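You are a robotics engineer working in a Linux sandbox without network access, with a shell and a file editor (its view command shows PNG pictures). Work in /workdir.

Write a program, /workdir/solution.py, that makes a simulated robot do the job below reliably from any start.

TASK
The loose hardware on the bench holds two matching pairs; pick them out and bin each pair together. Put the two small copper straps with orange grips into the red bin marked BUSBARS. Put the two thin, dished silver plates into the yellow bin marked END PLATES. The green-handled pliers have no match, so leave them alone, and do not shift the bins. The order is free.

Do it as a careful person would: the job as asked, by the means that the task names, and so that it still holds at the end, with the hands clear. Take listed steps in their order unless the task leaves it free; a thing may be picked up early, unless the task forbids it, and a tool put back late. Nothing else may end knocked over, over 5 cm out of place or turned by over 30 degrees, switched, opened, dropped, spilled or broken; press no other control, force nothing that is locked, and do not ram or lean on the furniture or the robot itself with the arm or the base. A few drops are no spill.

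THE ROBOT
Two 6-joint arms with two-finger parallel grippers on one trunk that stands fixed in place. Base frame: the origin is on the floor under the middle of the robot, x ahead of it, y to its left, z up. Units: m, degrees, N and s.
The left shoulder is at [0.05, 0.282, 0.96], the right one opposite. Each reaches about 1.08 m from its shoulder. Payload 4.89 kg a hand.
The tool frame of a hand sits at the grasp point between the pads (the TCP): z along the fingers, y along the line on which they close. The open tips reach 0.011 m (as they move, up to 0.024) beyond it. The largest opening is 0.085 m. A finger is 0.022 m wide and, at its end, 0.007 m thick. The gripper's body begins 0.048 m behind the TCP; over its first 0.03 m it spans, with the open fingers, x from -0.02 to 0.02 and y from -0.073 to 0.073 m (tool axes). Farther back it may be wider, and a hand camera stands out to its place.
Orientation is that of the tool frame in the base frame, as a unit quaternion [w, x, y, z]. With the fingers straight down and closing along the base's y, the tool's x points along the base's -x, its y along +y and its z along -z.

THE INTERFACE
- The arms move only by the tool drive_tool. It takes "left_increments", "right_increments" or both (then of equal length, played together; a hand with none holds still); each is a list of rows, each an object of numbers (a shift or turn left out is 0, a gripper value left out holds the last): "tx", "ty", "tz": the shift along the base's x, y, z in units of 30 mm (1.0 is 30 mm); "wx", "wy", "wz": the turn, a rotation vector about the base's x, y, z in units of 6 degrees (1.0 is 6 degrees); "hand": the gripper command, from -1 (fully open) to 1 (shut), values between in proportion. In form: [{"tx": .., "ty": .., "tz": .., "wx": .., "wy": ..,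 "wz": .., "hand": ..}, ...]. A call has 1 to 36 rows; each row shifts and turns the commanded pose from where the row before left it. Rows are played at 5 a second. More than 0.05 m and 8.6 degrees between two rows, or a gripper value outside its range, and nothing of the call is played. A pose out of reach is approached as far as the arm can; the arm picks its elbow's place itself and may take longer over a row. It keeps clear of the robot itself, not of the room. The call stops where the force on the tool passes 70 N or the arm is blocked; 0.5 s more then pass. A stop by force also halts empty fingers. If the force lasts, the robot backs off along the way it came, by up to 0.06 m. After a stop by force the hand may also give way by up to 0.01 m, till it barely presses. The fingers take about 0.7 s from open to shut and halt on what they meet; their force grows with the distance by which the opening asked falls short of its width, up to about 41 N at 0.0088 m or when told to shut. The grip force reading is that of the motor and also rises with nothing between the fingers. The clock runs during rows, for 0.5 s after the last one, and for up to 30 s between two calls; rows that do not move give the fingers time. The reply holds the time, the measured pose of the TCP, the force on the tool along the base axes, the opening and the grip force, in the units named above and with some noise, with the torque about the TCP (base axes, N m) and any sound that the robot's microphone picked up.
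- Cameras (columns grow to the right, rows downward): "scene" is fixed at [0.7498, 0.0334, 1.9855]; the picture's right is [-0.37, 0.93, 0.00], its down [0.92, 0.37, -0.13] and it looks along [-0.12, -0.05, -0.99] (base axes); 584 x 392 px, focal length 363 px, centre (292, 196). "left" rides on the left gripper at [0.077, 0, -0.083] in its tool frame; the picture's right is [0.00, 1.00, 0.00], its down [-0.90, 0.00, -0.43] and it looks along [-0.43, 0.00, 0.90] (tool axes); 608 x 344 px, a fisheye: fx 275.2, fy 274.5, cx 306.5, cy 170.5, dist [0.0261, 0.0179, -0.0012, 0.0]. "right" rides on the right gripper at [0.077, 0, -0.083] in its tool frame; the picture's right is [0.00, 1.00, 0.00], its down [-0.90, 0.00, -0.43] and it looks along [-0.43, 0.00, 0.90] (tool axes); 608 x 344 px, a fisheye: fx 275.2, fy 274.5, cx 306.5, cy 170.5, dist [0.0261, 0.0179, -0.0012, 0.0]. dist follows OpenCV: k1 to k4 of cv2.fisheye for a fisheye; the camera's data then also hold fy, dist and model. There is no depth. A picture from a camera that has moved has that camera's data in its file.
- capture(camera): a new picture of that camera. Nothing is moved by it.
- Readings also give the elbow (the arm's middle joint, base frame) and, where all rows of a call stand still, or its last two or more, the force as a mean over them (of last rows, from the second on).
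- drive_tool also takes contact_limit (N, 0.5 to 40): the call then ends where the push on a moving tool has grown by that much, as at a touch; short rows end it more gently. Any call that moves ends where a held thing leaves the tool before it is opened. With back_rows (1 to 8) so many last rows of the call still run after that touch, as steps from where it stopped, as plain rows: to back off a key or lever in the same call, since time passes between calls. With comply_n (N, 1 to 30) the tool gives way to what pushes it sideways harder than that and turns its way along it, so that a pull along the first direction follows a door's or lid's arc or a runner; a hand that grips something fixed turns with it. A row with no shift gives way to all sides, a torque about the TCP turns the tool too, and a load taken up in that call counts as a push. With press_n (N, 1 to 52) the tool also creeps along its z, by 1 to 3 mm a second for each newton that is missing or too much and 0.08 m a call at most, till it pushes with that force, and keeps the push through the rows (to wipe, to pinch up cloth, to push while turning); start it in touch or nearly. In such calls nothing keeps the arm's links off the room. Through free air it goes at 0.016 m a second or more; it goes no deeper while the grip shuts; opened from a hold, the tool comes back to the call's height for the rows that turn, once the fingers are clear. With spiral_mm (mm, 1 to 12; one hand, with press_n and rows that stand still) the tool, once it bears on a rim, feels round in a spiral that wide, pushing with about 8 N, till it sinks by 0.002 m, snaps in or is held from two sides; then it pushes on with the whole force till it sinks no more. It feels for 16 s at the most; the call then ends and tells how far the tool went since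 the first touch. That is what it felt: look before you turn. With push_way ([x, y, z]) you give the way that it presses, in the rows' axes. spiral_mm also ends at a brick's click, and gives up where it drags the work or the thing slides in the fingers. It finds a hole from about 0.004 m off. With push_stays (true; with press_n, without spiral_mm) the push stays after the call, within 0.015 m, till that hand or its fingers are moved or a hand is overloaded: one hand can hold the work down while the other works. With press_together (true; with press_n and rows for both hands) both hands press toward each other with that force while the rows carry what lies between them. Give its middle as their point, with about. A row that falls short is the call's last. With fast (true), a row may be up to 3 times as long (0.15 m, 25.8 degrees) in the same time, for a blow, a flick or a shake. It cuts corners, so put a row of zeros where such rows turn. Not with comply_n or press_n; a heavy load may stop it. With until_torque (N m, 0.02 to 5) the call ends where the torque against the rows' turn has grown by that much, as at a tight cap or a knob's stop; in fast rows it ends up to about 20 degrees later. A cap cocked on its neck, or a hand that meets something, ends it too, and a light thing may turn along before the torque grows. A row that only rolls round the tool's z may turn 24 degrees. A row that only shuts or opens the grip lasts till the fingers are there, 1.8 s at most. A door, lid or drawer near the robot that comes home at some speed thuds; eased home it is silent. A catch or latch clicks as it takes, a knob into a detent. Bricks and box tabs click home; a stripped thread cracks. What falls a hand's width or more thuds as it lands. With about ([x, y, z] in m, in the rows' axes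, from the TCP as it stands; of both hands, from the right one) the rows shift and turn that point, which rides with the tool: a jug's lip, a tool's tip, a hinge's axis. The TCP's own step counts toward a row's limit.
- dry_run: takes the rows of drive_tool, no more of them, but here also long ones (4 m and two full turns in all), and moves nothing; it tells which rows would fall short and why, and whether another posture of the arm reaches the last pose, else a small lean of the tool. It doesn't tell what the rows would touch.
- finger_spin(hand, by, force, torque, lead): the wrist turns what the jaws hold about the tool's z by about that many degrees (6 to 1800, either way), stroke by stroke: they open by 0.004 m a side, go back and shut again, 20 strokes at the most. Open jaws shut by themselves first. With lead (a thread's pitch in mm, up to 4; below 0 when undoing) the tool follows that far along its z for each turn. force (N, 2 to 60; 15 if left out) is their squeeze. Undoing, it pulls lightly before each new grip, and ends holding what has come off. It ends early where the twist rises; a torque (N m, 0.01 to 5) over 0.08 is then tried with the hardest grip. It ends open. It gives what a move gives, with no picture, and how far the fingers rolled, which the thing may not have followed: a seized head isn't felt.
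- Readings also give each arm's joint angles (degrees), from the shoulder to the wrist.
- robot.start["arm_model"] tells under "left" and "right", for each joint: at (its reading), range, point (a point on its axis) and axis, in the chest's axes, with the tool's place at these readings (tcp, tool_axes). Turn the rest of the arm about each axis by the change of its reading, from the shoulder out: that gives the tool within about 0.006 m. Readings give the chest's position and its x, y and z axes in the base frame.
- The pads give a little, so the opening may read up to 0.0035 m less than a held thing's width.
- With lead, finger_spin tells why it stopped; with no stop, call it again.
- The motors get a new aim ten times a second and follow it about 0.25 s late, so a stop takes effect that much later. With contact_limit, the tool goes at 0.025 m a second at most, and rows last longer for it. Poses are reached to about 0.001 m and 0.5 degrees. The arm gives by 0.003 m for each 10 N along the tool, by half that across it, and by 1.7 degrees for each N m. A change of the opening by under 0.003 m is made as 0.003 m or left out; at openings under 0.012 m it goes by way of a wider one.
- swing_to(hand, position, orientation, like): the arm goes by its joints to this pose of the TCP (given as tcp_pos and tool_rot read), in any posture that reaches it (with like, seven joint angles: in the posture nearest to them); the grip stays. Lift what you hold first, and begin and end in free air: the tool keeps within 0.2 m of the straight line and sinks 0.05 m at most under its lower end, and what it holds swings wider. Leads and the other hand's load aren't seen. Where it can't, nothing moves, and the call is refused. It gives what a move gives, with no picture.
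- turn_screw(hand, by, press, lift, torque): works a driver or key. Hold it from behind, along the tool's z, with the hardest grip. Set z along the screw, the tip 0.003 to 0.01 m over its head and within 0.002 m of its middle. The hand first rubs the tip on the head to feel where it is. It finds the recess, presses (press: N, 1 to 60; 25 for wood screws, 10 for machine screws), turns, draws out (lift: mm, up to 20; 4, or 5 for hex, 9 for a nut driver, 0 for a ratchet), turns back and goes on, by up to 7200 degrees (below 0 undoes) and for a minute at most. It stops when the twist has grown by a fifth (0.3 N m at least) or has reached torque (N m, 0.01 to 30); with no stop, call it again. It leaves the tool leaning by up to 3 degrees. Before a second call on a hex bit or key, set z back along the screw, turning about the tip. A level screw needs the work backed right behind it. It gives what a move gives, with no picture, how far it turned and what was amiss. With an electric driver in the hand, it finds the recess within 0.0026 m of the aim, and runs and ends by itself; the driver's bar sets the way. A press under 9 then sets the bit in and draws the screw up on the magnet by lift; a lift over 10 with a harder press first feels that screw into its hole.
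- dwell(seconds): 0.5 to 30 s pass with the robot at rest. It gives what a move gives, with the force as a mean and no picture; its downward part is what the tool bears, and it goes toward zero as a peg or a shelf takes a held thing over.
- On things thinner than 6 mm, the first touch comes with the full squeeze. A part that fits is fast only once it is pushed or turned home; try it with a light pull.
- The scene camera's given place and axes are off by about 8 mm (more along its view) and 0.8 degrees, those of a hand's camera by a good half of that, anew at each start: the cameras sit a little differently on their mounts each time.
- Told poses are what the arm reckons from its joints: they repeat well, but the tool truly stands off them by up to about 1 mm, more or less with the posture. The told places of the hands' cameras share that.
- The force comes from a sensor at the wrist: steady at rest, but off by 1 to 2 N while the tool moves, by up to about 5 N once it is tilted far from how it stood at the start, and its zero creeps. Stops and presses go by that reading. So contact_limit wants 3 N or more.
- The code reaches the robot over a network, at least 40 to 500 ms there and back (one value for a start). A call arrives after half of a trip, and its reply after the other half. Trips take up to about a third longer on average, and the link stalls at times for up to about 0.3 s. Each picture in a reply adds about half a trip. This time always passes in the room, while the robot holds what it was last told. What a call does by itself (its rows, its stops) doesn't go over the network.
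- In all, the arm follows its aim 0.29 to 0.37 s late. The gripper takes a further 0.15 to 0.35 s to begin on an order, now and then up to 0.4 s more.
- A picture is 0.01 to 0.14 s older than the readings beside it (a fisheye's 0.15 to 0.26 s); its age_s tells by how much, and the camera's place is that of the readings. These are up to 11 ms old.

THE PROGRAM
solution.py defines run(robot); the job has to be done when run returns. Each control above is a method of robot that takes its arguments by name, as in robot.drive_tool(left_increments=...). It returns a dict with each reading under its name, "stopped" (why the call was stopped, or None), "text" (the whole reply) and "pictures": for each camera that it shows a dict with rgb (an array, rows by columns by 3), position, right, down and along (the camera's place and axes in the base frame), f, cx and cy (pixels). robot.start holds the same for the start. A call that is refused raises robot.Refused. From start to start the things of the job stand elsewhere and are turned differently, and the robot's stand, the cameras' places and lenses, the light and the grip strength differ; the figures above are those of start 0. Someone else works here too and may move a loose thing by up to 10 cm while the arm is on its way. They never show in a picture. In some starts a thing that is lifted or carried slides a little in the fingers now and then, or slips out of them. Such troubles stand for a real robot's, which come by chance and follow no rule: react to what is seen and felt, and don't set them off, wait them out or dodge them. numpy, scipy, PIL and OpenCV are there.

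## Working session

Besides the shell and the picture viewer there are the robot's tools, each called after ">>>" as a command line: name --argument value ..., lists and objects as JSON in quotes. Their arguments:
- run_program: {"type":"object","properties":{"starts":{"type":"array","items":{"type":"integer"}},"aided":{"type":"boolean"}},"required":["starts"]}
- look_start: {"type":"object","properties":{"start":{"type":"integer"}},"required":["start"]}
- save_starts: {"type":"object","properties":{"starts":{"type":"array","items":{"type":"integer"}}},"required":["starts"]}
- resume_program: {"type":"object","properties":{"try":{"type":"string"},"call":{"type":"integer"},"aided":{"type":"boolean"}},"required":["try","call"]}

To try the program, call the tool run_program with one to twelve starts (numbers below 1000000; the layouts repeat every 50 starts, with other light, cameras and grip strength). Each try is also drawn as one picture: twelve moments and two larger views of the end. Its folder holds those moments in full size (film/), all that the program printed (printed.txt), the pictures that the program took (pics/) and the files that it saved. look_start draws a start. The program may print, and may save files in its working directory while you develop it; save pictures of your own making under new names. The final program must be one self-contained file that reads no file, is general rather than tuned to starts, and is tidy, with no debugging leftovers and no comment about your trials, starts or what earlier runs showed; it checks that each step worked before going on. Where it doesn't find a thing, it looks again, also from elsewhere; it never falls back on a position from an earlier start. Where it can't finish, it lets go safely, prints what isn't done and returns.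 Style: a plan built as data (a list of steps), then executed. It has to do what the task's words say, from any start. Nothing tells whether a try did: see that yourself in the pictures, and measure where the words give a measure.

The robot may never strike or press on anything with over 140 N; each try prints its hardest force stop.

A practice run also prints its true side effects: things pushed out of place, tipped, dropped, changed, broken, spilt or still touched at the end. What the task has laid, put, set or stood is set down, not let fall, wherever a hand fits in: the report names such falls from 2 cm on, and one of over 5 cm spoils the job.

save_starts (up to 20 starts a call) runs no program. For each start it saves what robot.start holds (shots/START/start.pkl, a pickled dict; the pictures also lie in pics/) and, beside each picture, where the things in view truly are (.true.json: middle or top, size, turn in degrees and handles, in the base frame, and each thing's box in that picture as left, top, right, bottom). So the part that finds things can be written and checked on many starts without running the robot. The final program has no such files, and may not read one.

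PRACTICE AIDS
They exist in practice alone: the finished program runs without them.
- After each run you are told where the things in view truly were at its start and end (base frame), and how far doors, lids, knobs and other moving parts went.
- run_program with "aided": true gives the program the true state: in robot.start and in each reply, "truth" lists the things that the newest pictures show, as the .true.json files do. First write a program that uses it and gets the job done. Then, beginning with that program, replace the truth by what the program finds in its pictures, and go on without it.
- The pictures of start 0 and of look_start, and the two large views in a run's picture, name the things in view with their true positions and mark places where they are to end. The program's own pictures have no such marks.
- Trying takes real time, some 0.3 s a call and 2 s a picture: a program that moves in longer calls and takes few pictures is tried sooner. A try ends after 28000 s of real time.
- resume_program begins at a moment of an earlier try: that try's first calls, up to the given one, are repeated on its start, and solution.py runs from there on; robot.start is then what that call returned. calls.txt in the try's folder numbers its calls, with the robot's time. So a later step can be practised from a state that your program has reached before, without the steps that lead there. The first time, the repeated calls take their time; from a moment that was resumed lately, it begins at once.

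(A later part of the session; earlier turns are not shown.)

View /workdir/dev/final_ends.png

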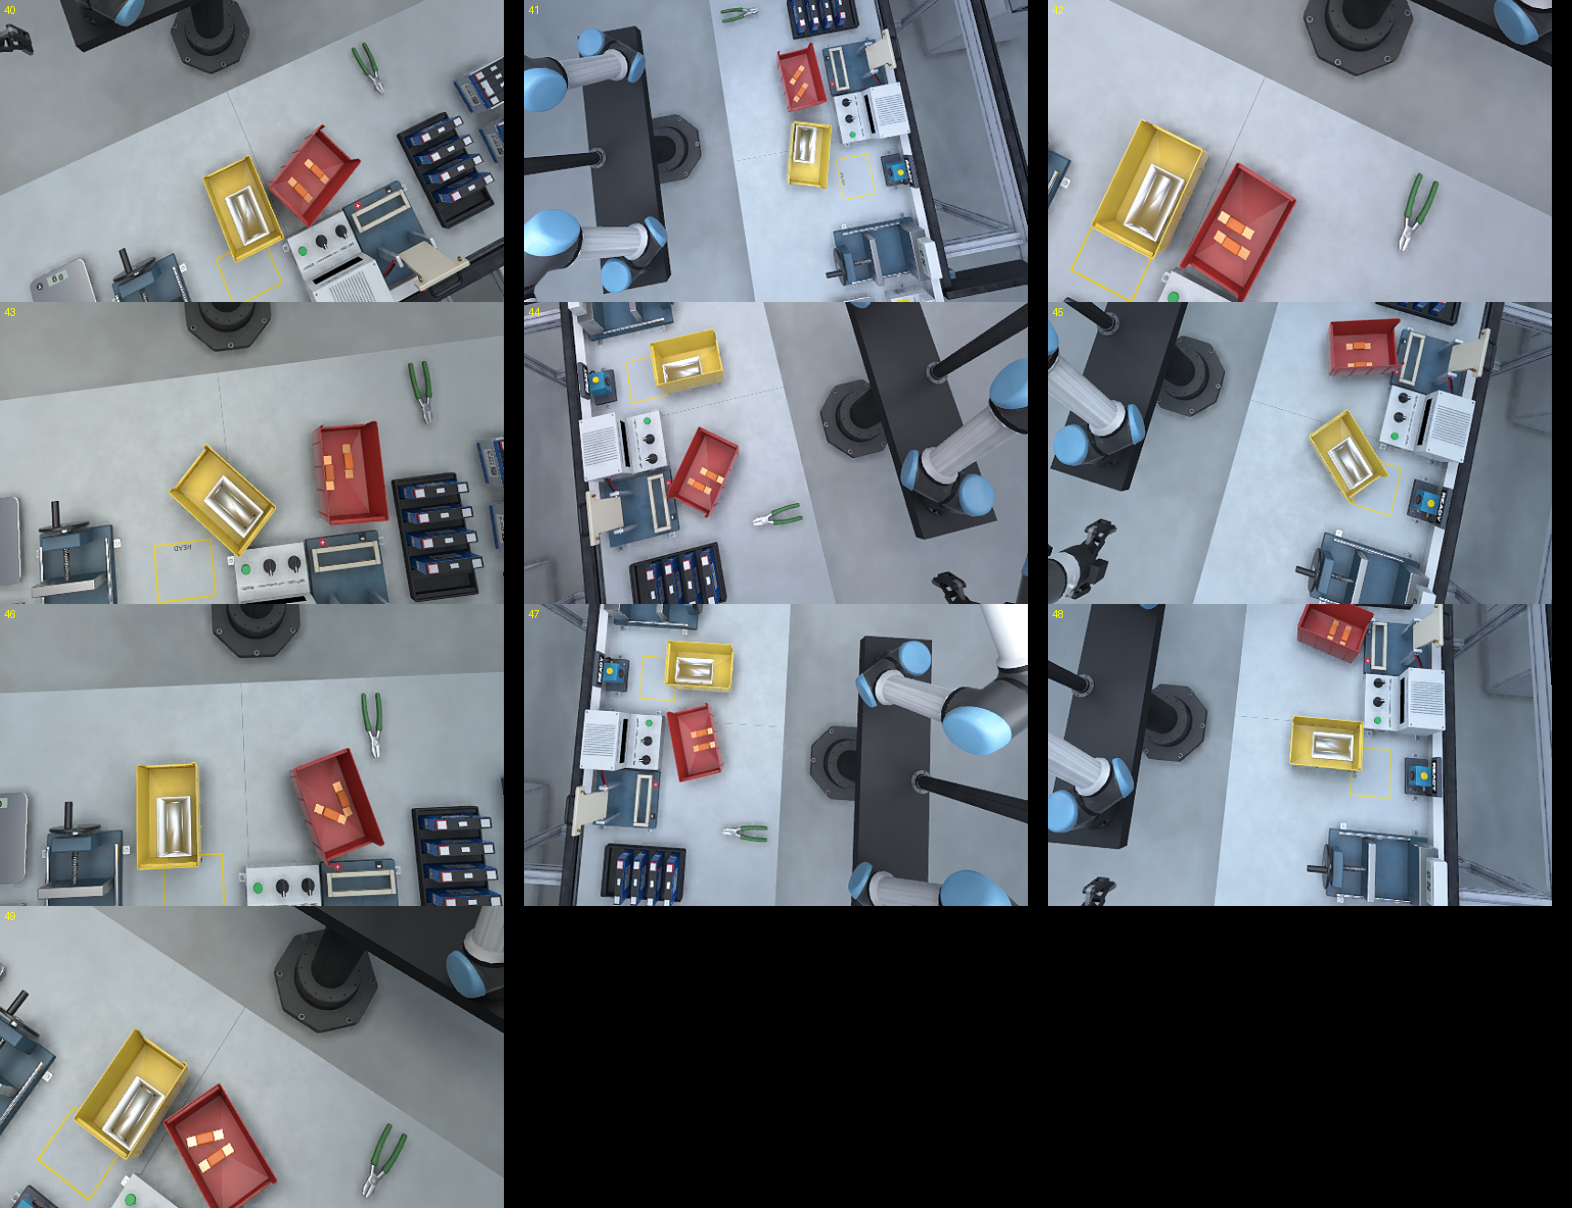

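>>> run_program --starts '[300,301,302,304,305,307,309,311,313,316]'

```text
start 300: the program ran to its end; ended at 516 s after 237 calls; force stops 0; side effects: none; picture: runs/040_start300/film.png
truly, at the start (base frame, m): copper busbar middle [0.795, 0.319, 0.867], turned 110.0 degrees; parts bin middle [0.929, 0.102, 0.922], turned 4.0 degrees; copper busbar middle [0.624, -0.133, 0.867], turned -110.0 degrees; end plate middle [0.695, 0.086, 0.863], turned -169.0 degrees; parts bin middle [0.92, -0.131, 0.922], turned -90.0 degrees; end plate middle [0.754, -0.321, 0.863], turned -103.0 degrees
truly, at the end (base frame, m): copper busbar middle [0.942, 0.1, 0.881], turned 47.0 degrees; parts bin middle [0.929, 0.102, 0.922], turned 4.0 degrees; copper busbar middle [0.97, 0.102, 0.871], turned -85.0 degrees; end plate middle [0.957, -0.128, 0.867], turned 180.0 degrees; parts bin middle [0.921, -0.131, 0.922], turned -90.0 degrees; end plate middle [0.957, -0.13, 0.873], turned 0.0 degrees
truly, parts that move: tester start button slides from 0 (shut) to 5 (open) mm: -0 at the start, -0 to -0 on the way, -0 at the end; tester mode dial turns from 0 (shut) to 100 (open) degrees: 0 at the start, 0 to 0 on the way, 0 at the end; tester power switch turns from 0 (shut) to 90 (open) degrees: 0 at the start, 0 to 0 on the way, 0 at the end; press screw handwheel turns from 0 (shut) to 1800 (open) degrees: 0 at the start, 0 to 0 on the way, 0 at the end; tester probe lid turns from 0 (shut) to 108 (open) degrees: 108 at the start, 108 to 108 on the way, 108 at the end; reader trigger button slides from 0 (shut) to 5 (open) mm: -0 at the start, -0 to -0 on the way, -0 at the end; press jaw slides from 0 (shut) to 20 (open) mm: 0 at the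 start, 0 to 0 on the way, 0 at the end; bench scale tare button slides from 0 (shut) to 2 (open) mm: -0 at the start, -0 to -0 on the way, -0 at the end
Done: 2 of 2 straps were seen in the red bin.
Done: 2 of 2 plates were seen in the yellow bin.

start 301: the program ran to its end; ended at 613 s after 279 calls; force stops 0; side effects: none; picture: runs/040_start301/film.png
truly, at the start (base frame, m): copper busbar middle [0.624, 0.115, 0.867], turned -166.0 degrees; parts bin middle [0.839, 0.044, 0.922], turned 10.0 degrees; copper busbar middle [0.623, -0.093, 0.867], turned 102.0 degrees; end plate middle [0.64, 0.026, 0.863], turned 0.0 degrees; parts bin middle [0.87, -0.224, 0.922], turned -90.0 degrees; end plate middle [0.751, -0.493, 0.863], turned -115.0 degrees
truly, at the end (base frame, m): copper busbar middle [0.812, 0.04, 0.871], turned -79.0 degrees; parts bin middle [0.839, 0.044, 0.922], turned 10.0 degrees; copper busbar middle [0.868, 0.048, 0.871], turned 100.0 degrees; parts bin middle [0.871, -0.224, 0.922], turned -90.0 degrees; end plate middle [0.907, -0.221, 0.873], turned -180.0 degrees
truly, parts that move: tester mode dial turns from 0 (shut) to 100 (open) degrees: 0 at the start, 0 to 0 on the way, 0 at the end; tester start button slides from 0 (shut) to 5 (open) mm: -0 at the start, -0 to -0 on the way, -0 at the end; tester power switch turns from 0 (shut) to 90 (open) degrees: 0 at the start, 0 to 0 on the way, 0 at the end; press screw handwheel turns from 0 (shut) to 1800 (open) degrees: 0 at the start, 0 to 0 on the way, 0 at the end; press jaw slides from 0 (shut) to 20 (open) mm: 0 at the start, 0 to 0 on the way, 0 at the end; bench scale tare button slides from 0 (shut) to 2 (open) mm: -0 at the start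, -0 to -0 on the way, -0 at the end; tester probe lid turns from 0 (shut) to 108 (open) degrees: 108 at the start, 108 to 108 on the way, 108 at the end; reader trigger button slides from 0 (shut) to 5 (open) mm: -0 at the start, -0 to -0 on the way, -0 at the end
Looking again: the strap slipped out of the fingers.
Done: 2 of 2 straps were seen in the red bin.
Done: 2 of 2 plates were seen in the yellow bin.

start 302: the program ran to its end; ended at 599 s after 280 calls; force stops 0; side effects: none; picture: runs/040_start302/film.png
truly, at the start (base frame, m): copper busbar middle [0.581, 0.28, 0.867], turned 57.0 degrees; parts bin middle [0.843, 0.151, 0.922], turned -172.0 degrees; copper busbar middle [0.65, -0.01, 0.867], turned 0.0 degrees; end plate middle [0.587, 0.108, 0.863], turned -100.0 degrees; parts bin middle [0.833, -0.122, 0.922], turned 168.0 degrees; end plate middle [0.598, -0.126, 0.863], turned 100.0 degrees
truly, at the end (base frame, m): copper busbar middle [0.857, 0.157, 0.871], turned 8.0 degrees; parts bin middle [0.843, 0.151, 0.922], turned -172.0 degrees; copper busbar middle [0.825, 0.203, 0.871], turned 8.0 degrees; end plate middle [0.84, -0.083, 0.867], turned -102.0 degrees; parts bin middle [0.834, -0.119, 0.922], turned 168.0 degrees; end plate middle [0.845, -0.083, 0.873], turned 78.0 degrees
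truly, parts that move: tester power switch turns from 0 (shut) to 90 (open) degrees: 0 at the start, 0 to 0 on the way, 0 at the end; tester mode dial turns from 0 (shut) to 100 (open) degrees: 0 at the start, 0 to 0 on the way, 0 at the end; tester start button slides from 0 (shut) to 5 (open) mm: -0 at the start, -0 to -0 on the way, -0 at the end; tester probe lid turns from 0 (shut) to 108 (open) degrees: 108 at the start, 108 to 108 on the way, 108 at the end; press screw handwheel turns from 0 (shut) to 1800 (open) degrees: 0 at the start, 0 to 0 on the way, 0 at the end; reader trigger button slides from 0 (shut) to 5 (open) mm: -0 at the start, -0 to -0 on the way, -0 at the end
Looking again: the strap slipped out of the fingers.
Done: 2 of 2 straps were seen in the red bin.
Done: 2 of 2 plates were seen in the yellow bin.

start 304: the program ran to its end; ended at 551 s after 286 calls; force stops 0; side effects: none; picture: runs/040_start304/film.png
truly, at the start (base frame, m): copper busbar middle [0.751, 0.343, 0.867], turned 180.0 degrees; parts bin middle [0.936, 0.067, 0.922], turned 5.0 degrees; copper busbar middle [0.747, -0.02, 0.867], turned -13.0 degrees; end plate middle [0.681, 0.149, 0.863], turned 165.0 degrees; parts bin middle [0.904, -0.248, 0.922], turned -99.0 degrees; end plate middle [0.673, -0.299, 0.863], turned -43.0 degrees
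truly, at the end (base frame, m): copper busbar middle [0.978, 0.071, 0.871], turned 96.0 degrees; parts bin middle [0.936, 0.067, 0.922], turned 5.0 degrees; copper busbar middle [0.943, 0.037, 0.871], turned 115.0 degrees; end plate middle [0.941, -0.254, 0.867], turned 171.0 degrees; parts bin middle [0.904, -0.248, 0.922], turned -99.0 degrees; end plate middle [0.94, -0.258, 0.873], turned -9.0 degrees
truly, parts that move: tester power switch turns from 0 (shut) to 90 (open) degrees: 0 at the start, 0 to 0 on the way, 0 at the end; tester mode dial turns from 0 (shut) to 100 (open) degrees: 0 at the start, 0 to 0 on the way, 0 at the end; tester start button slides from 0 (shut) to 5 (open) mm: -0 at the start, -0 to -0 on the way, -0 at the end; tester probe lid turns from 0 (shut) to 108 (open) degrees: 108 at the start, 108 to 108 on the way, 108 at the end; press screw handwheel turns from 0 (shut) to 1800 (open) degrees: 0 at the start, 0 to 0 on the way, 0 at the end; reader trigger button slides from 0 (shut) to 5 (open) mm: -0 at the start, -0 to -0 on the way, -0 at the end; press jaw slides from 0 (shut) to 20 (open) mm: 0 at the start, 0 to 0 on the way, 0 at the end
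Done: 2 of 2 straps were seen in the red bin.
Done: 2 of 2 plates were seen in the yellow bin.

start 305: the program ran to its end; ended at 548 s after 295 calls; force stops 0; side effects: none; picture: runs/040_start305/film.png
truly, at the start (base frame, m): copper busbar middle [0.64, 0.02, 0.867], turned -44.0 degrees; parts bin middle [0.82, 0.112, 0.922], turned 6.0 degrees; copper busbar middle [0.596, -0.157, 0.867], turned -5.0 degrees; end plate middle [0.61, 0.131, 0.863], turned -4.0 degrees; parts bin middle [0.893, -0.216, 0.922], turned 29.0 degrees; end plate middle [0.614, -0.317, 0.863], turned 102.0 degrees
truly, at the end (base frame, m): copper busbar middle [0.806, 0.134, 0.871], turned 7.0 degrees; parts bin middle [0.82, 0.112, 0.922], turned 6.0 degrees; copper busbar middle [0.837, 0.088, 0.871], turned 6.0 degrees; end plate middle [0.924, -0.246, 0.867], turned -61.0 degrees; parts bin middle [0.895, -0.22, 0.922], turned 29.0 degrees; end plate middle [0.923, -0.246, 0.873], turned 119.0 degrees
truly, parts that move: tester power switch turns from 0 (shut) to 90 (open) degrees: 0 at the start, 0 to 0 on the way, 0 at the end; tester probe lid turns from 0 (shut) to 108 (open) degrees: 108 at the start, 108 to 108 on the way, 108 at the end; tester start button slides from 0 (shut) to 5 (open) mm: -0 at the start, -0 to -0 on the way, -0 at the end; press screw handwheel turns from 0 (shut) to 1800 (open) degrees: 0 at the start, 0 to 0 on the way, 0 at the end; tester mode dial turns from 0 (shut) to 100 (open) degrees: 0 at the start, 0 to 0 on the way, 0 at the end; press jaw slides from 0 (shut) to 20 (open) mm: 0 at the start, 0 to 0 on the way, 0 at the end; reader trigger button slides from 0 (shut) to 5 (open) mm: -0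 at the start, -0 to -0 on the way, -0 at the end
Looking again: the strap slipped out of the fingers.
Done: 2 of 2 straps were seen in the red bin.
Done: 2 of 2 plates were seen in the yellow bin.

start 307: the program ran to its end; ended at 668 s after 349 calls; force stops 0; side effects: none; picture: runs/040_start307/film.png
truly, at the start (base frame, m): copper busbar middle [0.678, 0.195, 0.867], turned 136.0 degrees; parts bin middle [0.842, -0.009, 0.922], turned 14.0 degrees; copper busbar middle [0.587, -0.282, 0.867], turned -152.0 degrees; end plate middle [0.66, 0.005, 0.863], turned 98.0 degrees; parts bin middle [0.87, -0.279, 0.922], turned -90.0 degrees; end plate middle [0.605, -0.47, 0.863], turned 111.0 degrees
truly, at the end (base frame, m): copper busbar middle [0.868, -0.056, 0.871], turned 175.0 degrees; parts bin middle [0.842, -0.009, 0.922], turned 14.0 degrees; copper busbar middle [0.857, -0.007, 0.871], turned -165.0 degrees; end plate middle [0.908, -0.278, 0.867], turned 0.0 degrees; parts bin middle [0.871, -0.279, 0.922], turned -90.0 degrees; end plate middle [0.908, -0.273, 0.873], turned -180.0 degrees
truly, parts that move: tester power switch turns from 0 (shut) to 90 (open) degrees: 0 at the start, 0 to 0 on the way, 0 at the end; tester mode dial turns from 0 (shut) to 100 (open) degrees: 0 at the start, 0 to 0 on the way, 0 at the end; press screw handwheel turns from 0 (shut) to 1800 (open) degrees: 0 at the start, 0 to 0 on the way, 0 at the end; tester start button slides from 0 (shut) to 5 (open) mm: -0 at the start, -0 to -0 on the way, -0 at the end; press jaw slides from 0 (shut) to 20 (open) mm: 0 at the start, 0 to 0 on the way, 0 at the end; reader trigger button slides from 0 (shut) to 5 (open) mm: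 -0 at the start, -0 to -0 on the way, -0 at the end; tester probe lid turns from 0 (shut) to 108 (open) degrees: 108 at the start, 108 to 108 on the way, 108 at the end
Looking again: the strap slipped out of the fingers.
Done: 2 of 2 straps were seen in the red bin.
Done: 2 of 2 plates were seen in the yellow bin.

start 309: the program ran to its end; ended at 771 s after 365 calls; force stops 0; side effects: none; picture: runs/040_start309/film.png
truly, at the start (base frame, m): copper busbar middle [0.654, 0.273, 0.867], turned 48.0 degrees; parts bin middle [0.92, 0.159, 0.922], turned -90.0 degrees; copper busbar middle [0.639, -0.073, 0.867], turned -47.0 degrees; end plate middle [0.705, 0.137, 0.863], turned -12.0 degrees; parts bin middle [0.928, -0.111, 0.922], turned -124.0 degrees; end plate middle [0.656, -0.252, 0.863], turned -173.0 degrees; pliers middle [0.721, 0.421, 0.868], turned 0.0 degrees
truly, at the end (base frame, m): copper busbar middle [0.919, 0.197, 0.871], turned -180.0 degrees; parts bin middle [0.92, 0.159, 0.922], turned -90.0 degrees; copper busbar middle [0.892, 0.136, 0.871], turned 20.0 degrees; end plate middle [0.961, -0.132, 0.867], turned -34.0 degrees; parts bin middle [0.929, -0.112, 0.922], turned -124.0 degrees; end plate middle [0.952, -0.145, 0.873], turned 146.0 degrees
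truly, parts that move: tester power switch turns from 0 (shut) to 90 (open) degrees: 0 at the start, 0 to 0 on the way, 0 at the end; tester start button slides from 0 (shut) to 5 (open) mm: -0 at the start, -0 to -0 on the way, -0 at the end; tester mode dial turns from 0 (shut) to 100 (open) degrees: 0 at the start, 0 to 0 on the way, 0 at the end; tester probe lid turns from 0 (shut) to 108 (open) degrees: 108 at the start, 108 to 108 on the way, 108 at the end; reader trigger button slides from 0 (shut) to 5 (open) mm: -0 at the start, -0 to -0 on the way, -0 at the end; press screw handwheel turns from 0 (shut) to 1800 (open) degrees: 0 at the start, 0 to 0 on the way, 0 at the end; press jaw slides from 0 (shut) to 20 (open) mm: 0 at the start, 0 to 0 on the way, 0 at the end
Done: 2 of 2 straps were seen in the red bin.
Done: 2 of 2 plates were seen in the yellow bin.

start 311: the program ran to its end; ended at 463 s after 227 calls; force stops 0; side effects: none; picture: runs/040_start311/film.png
truly, at the start (base frame, m): copper busbar middle [0.629, 0.603, 0.867], turned -19.0 degrees; parts bin middle [0.87, 0.25, 0.922], turned -90.0 degrees; copper busbar middle [0.619, 0.033, 0.867], turned 76.0 degrees; end plate middle [0.683, 0.425, 0.863], turned 2.0 degrees; parts bin middle [0.877, 0.019, 0.922], turned 156.0 degrees; end plate middle [0.751, -0.217, 0.863], turned 12.0 degrees
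truly, at the end (base frame, m): copper busbar middle [0.893, 0.266, 0.871], turned -91.0 degrees; parts bin middle [0.87, 0.25, 0.922], turned -90.0 degrees; copper busbar middle [0.844, 0.267, 0.871], turned 89.0 degrees; end plate middle [0.888, 0.057, 0.867], turned 66.0 degrees; parts bin middle [0.878, 0.022, 0.922], turned 156.0 degrees; end plate middle [0.897, 0.052, 0.873], turned 66.0 degrees
truly, parts that move: tester probe lid turns from 0 (shut) to 108 (open) degrees: 108 at the start, 108 to 108 on the way, 108 at the end; tester power switch turns from 0 (shut) to 90 (open) degrees: 0 at the start, 0 to 0 on the way, 0 at the end; tester mode dial turns from 0 (shut) to 100 (open) degrees: 0 at the start, 0 to 0 on the way, 0 at the end; press screw handwheel turns from 0 (shut) to 1800 (open) degrees: 0 at the start, 0 to 0 on the way, 0 at the end; tester start button slides from 0 (shut) to 5 (open) mm: -0 at the start, -0 to -0 on the way, -0 at the end; press jaw slides from 0 (shut) to 20 (open) mm: 0 at the start, 0 to 0 on the way, 0 at the end; reader trigger button slides from 0 (shut) to 5 (open) mm: -0 at the start, -0 to -0 on the way, -0 at the end
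Looking again: the strap slipped out of the fingers.
Done: 2 of 2 straps were seen in the red bin.
Done: 2 of 2 plates were seen in the yellow bin.

start 313: the program ran to its end; ended at 558 s after 284 calls; force stops 0; side effects: none; picture: runs/040_start313/film.png
truly, at the start (base frame, m): copper busbar middle [0.765, 0.234, 0.867], turned 91.0 degrees; parts bin middle [0.874, 0.174, 0.922], turned -180.0 degrees; copper busbar middle [0.605, -0.091, 0.867], turned 128.0 degrees; end plate middle [0.621, 0.069, 0.863], turned -117.0 degrees; parts bin middle [0.829, -0.163, 0.922], turned -170.0 degrees; end plate middle [0.62, -0.244, 0.863], turned -24.0 degrees
truly, at the end (base frame, m): copper busbar middle [0.909, 0.228, 0.873], turned 96.0 degrees; parts bin middle [0.874, 0.174, 0.922], turned -180.0 degrees; copper busbar middle [0.855, 0.203, 0.871], turned -180.0 degrees; end plate middle [0.819, -0.203, 0.867], turned 100.0 degrees; parts bin middle [0.829, -0.164, 0.922], turned -170.0 degrees; end plate middle [0.837, -0.2, 0.873], turned -80.0 degrees
truly, parts that move: tester probe lid turns from 0 (shut) to 108 (open) degrees: 108 at the start, 108 to 108 on the way, 108 at the end; tester power switch turns from 0 (shut) to 90 (open) degrees: 0 at the start, 0 to 0 on the way, 0 at the end; tester mode dial turns from 0 (shut) to 100 (open) degrees: 0 at the start, 0 to 0 on the way, 0 at the end; tester start button slides from 0 (shut) to 5 (open) mm: -0 at the start, -0 to -0 on the way, -0 at the end; press screw handwheel turns from 0 (shut) to 1800 (open) degrees: 0 at the start, 0 to 0 on the way, 0 at the end; reader trigger button slides from 0 (shut) to 5 (open) mm: -0 at the start, -0 to -0 on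 the way, -0 at the end; press jaw slides from 0 (shut) to 20 (open) mm: 0 at the start, 0 to 0 on the way, 0 at the end
Done: 2 of 2 straps were seen in the red bin.
Done: 2 of 2 plates were seen in the yellow bin.

start 316: the program ran to its end; ended at 642 s after 316 calls; force stops 0; side effects: none; picture: runs/040_start316/film.png
truly, at the start (base frame, m): copper busbar middle [0.582, -0.022, 0.867], turned -166.0 degrees; parts bin middle [0.853, -0.198, 0.922], turned -82.0 degrees; copper busbar middle [0.574, -0.309, 0.867], turned 134.0 degrees; end plate middle [0.65, -0.136, 0.863], turned 92.0 degrees; parts bin middle [0.87, -0.395, 0.922], turned -90.0 degrees; end plate middle [0.642, -0.625, 0.863], turned 77.0 degrees
truly, at the end (base frame, m): copper busbar middle [0.851, -0.186, 0.871], turned 98.0 degrees; parts bin middle [0.853, -0.198, 0.923], turned -82.0 degrees; copper busbar middle [0.788, -0.208, 0.871], turned 132.0 degrees; end plate middle [0.908, -0.399, 0.867], turned 0.0 degrees; parts bin middle [0.871, -0.395, 0.922], turned -90.0 degrees; end plate middle [0.908, -0.395, 0.873], turned -180.0 degrees
truly, parts that move: tester start button slides from 0 (shut) to 5 (open) mm: -0 at the start, -0 to -0 on the way, -0 at the end; tester mode dial turns from 0 (shut) to 100 (open) degrees: 0 at the start, 0 to 0 on the way, 0 at the end; press screw handwheel turns from 0 (shut) to 1800 (open) degrees: 0 at the start, 0 to 0 on the way, 0 at the end; press jaw slides from 0 (shut) to 20 (open) mm: 0 at the start, 0 to 0 on the way, 0 at the end; tester power switch turns from 0 (shut) to 90 (open) degrees: 0 at the start, 0 to 0 on the way, 0 at the end; reader trigger button slides from 0 (shut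) to 5 (open) mm: -0 at the start, -0 to -0 on the way, -0 at the end; bench scale tare button slides from 0 (shut) to 2 (open) mm: -0 at the start, -0 to -0 on the way, -0 at the end
Looking again: the strap slipped out of the fingers.
Done: 2 of 2 straps were seen in the red bin.
Done: 2 of 2 plates were seen in the yellow bin.
```

```bash
cd /workdir; python - <<'EOF'
import glob
from PIL import Image, ImageDraw
ims=[]
for s in [300,301,302,304,305,307,309,311,313,316]:
    f=sorted(glob.glob(f'runs/040_start{s}/film/*.png'))[-1]
    im=Image.open(f).convert('RGB').resize((500,336)); ImageDraw.Draw(im).text((4,4),str(s),fill=(255,255,0)); ims.append(im)
W,H=ims[0].size
M=Image.new('RGB',(W*3,H*4))
for i,im in enumerate(ims): M.paste(im,((i%3)*W,(i//3)*H))
M.save('dev/final_ends2.png')
EOF
md5sum solution.py runs/040_start300/solution.py; grep -c slipped runs/039_*/printed.txt runs/040_*/printed.txt | grep -v ":0"
```

```text
1ec40b3341d2038897d0ec694fc9eb28  solution.py
1ec40b3341d2038897d0ec694fc9eb28  runs/040_start300/solution.py
runs/039_start43/printed.txt:2
runs/039_start47/printed.txt:1
runs/040_start301/printed.txt:1
runs/040_start302/printed.txt:1
runs/040_start305/printed.txt:1
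runs/040_start307/printed.txt:1
runs/040_start311/printed.txt:1
runs/040_start316/printed.txt:1
```

View /workdir/dev/final_ends2.png

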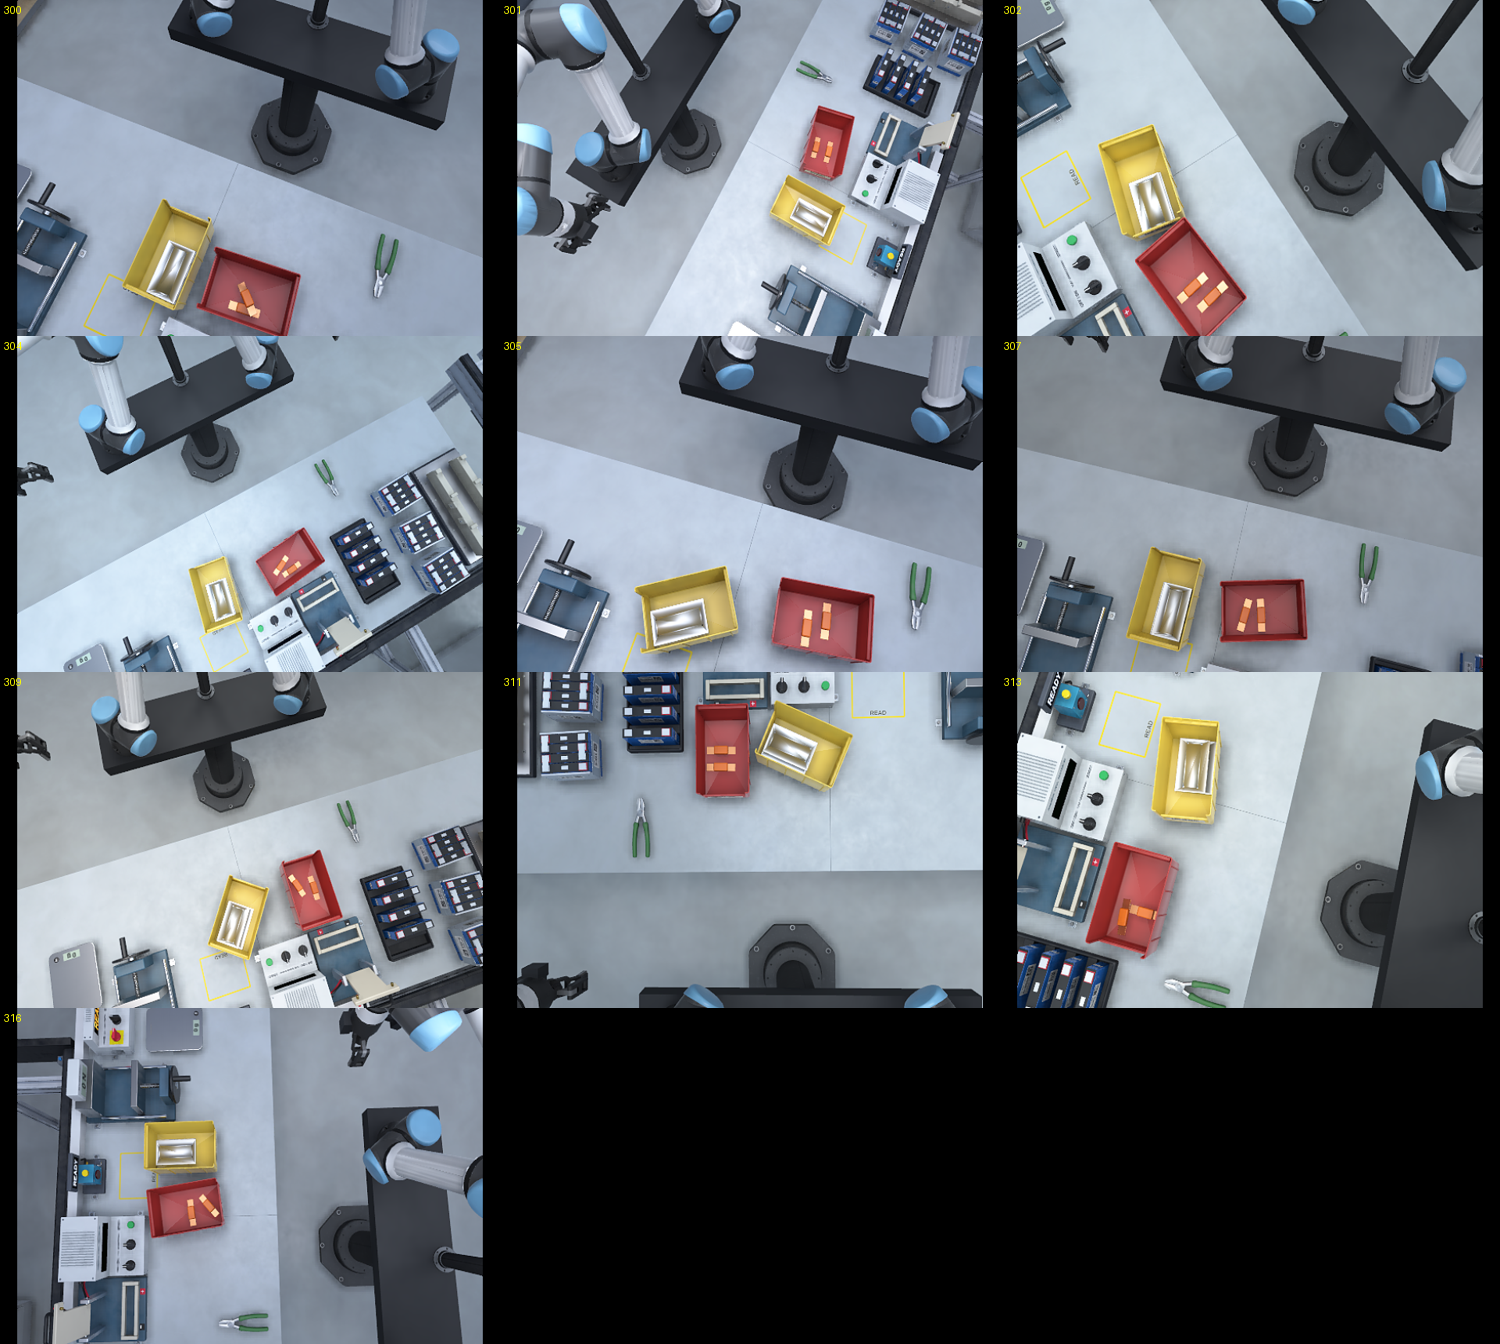

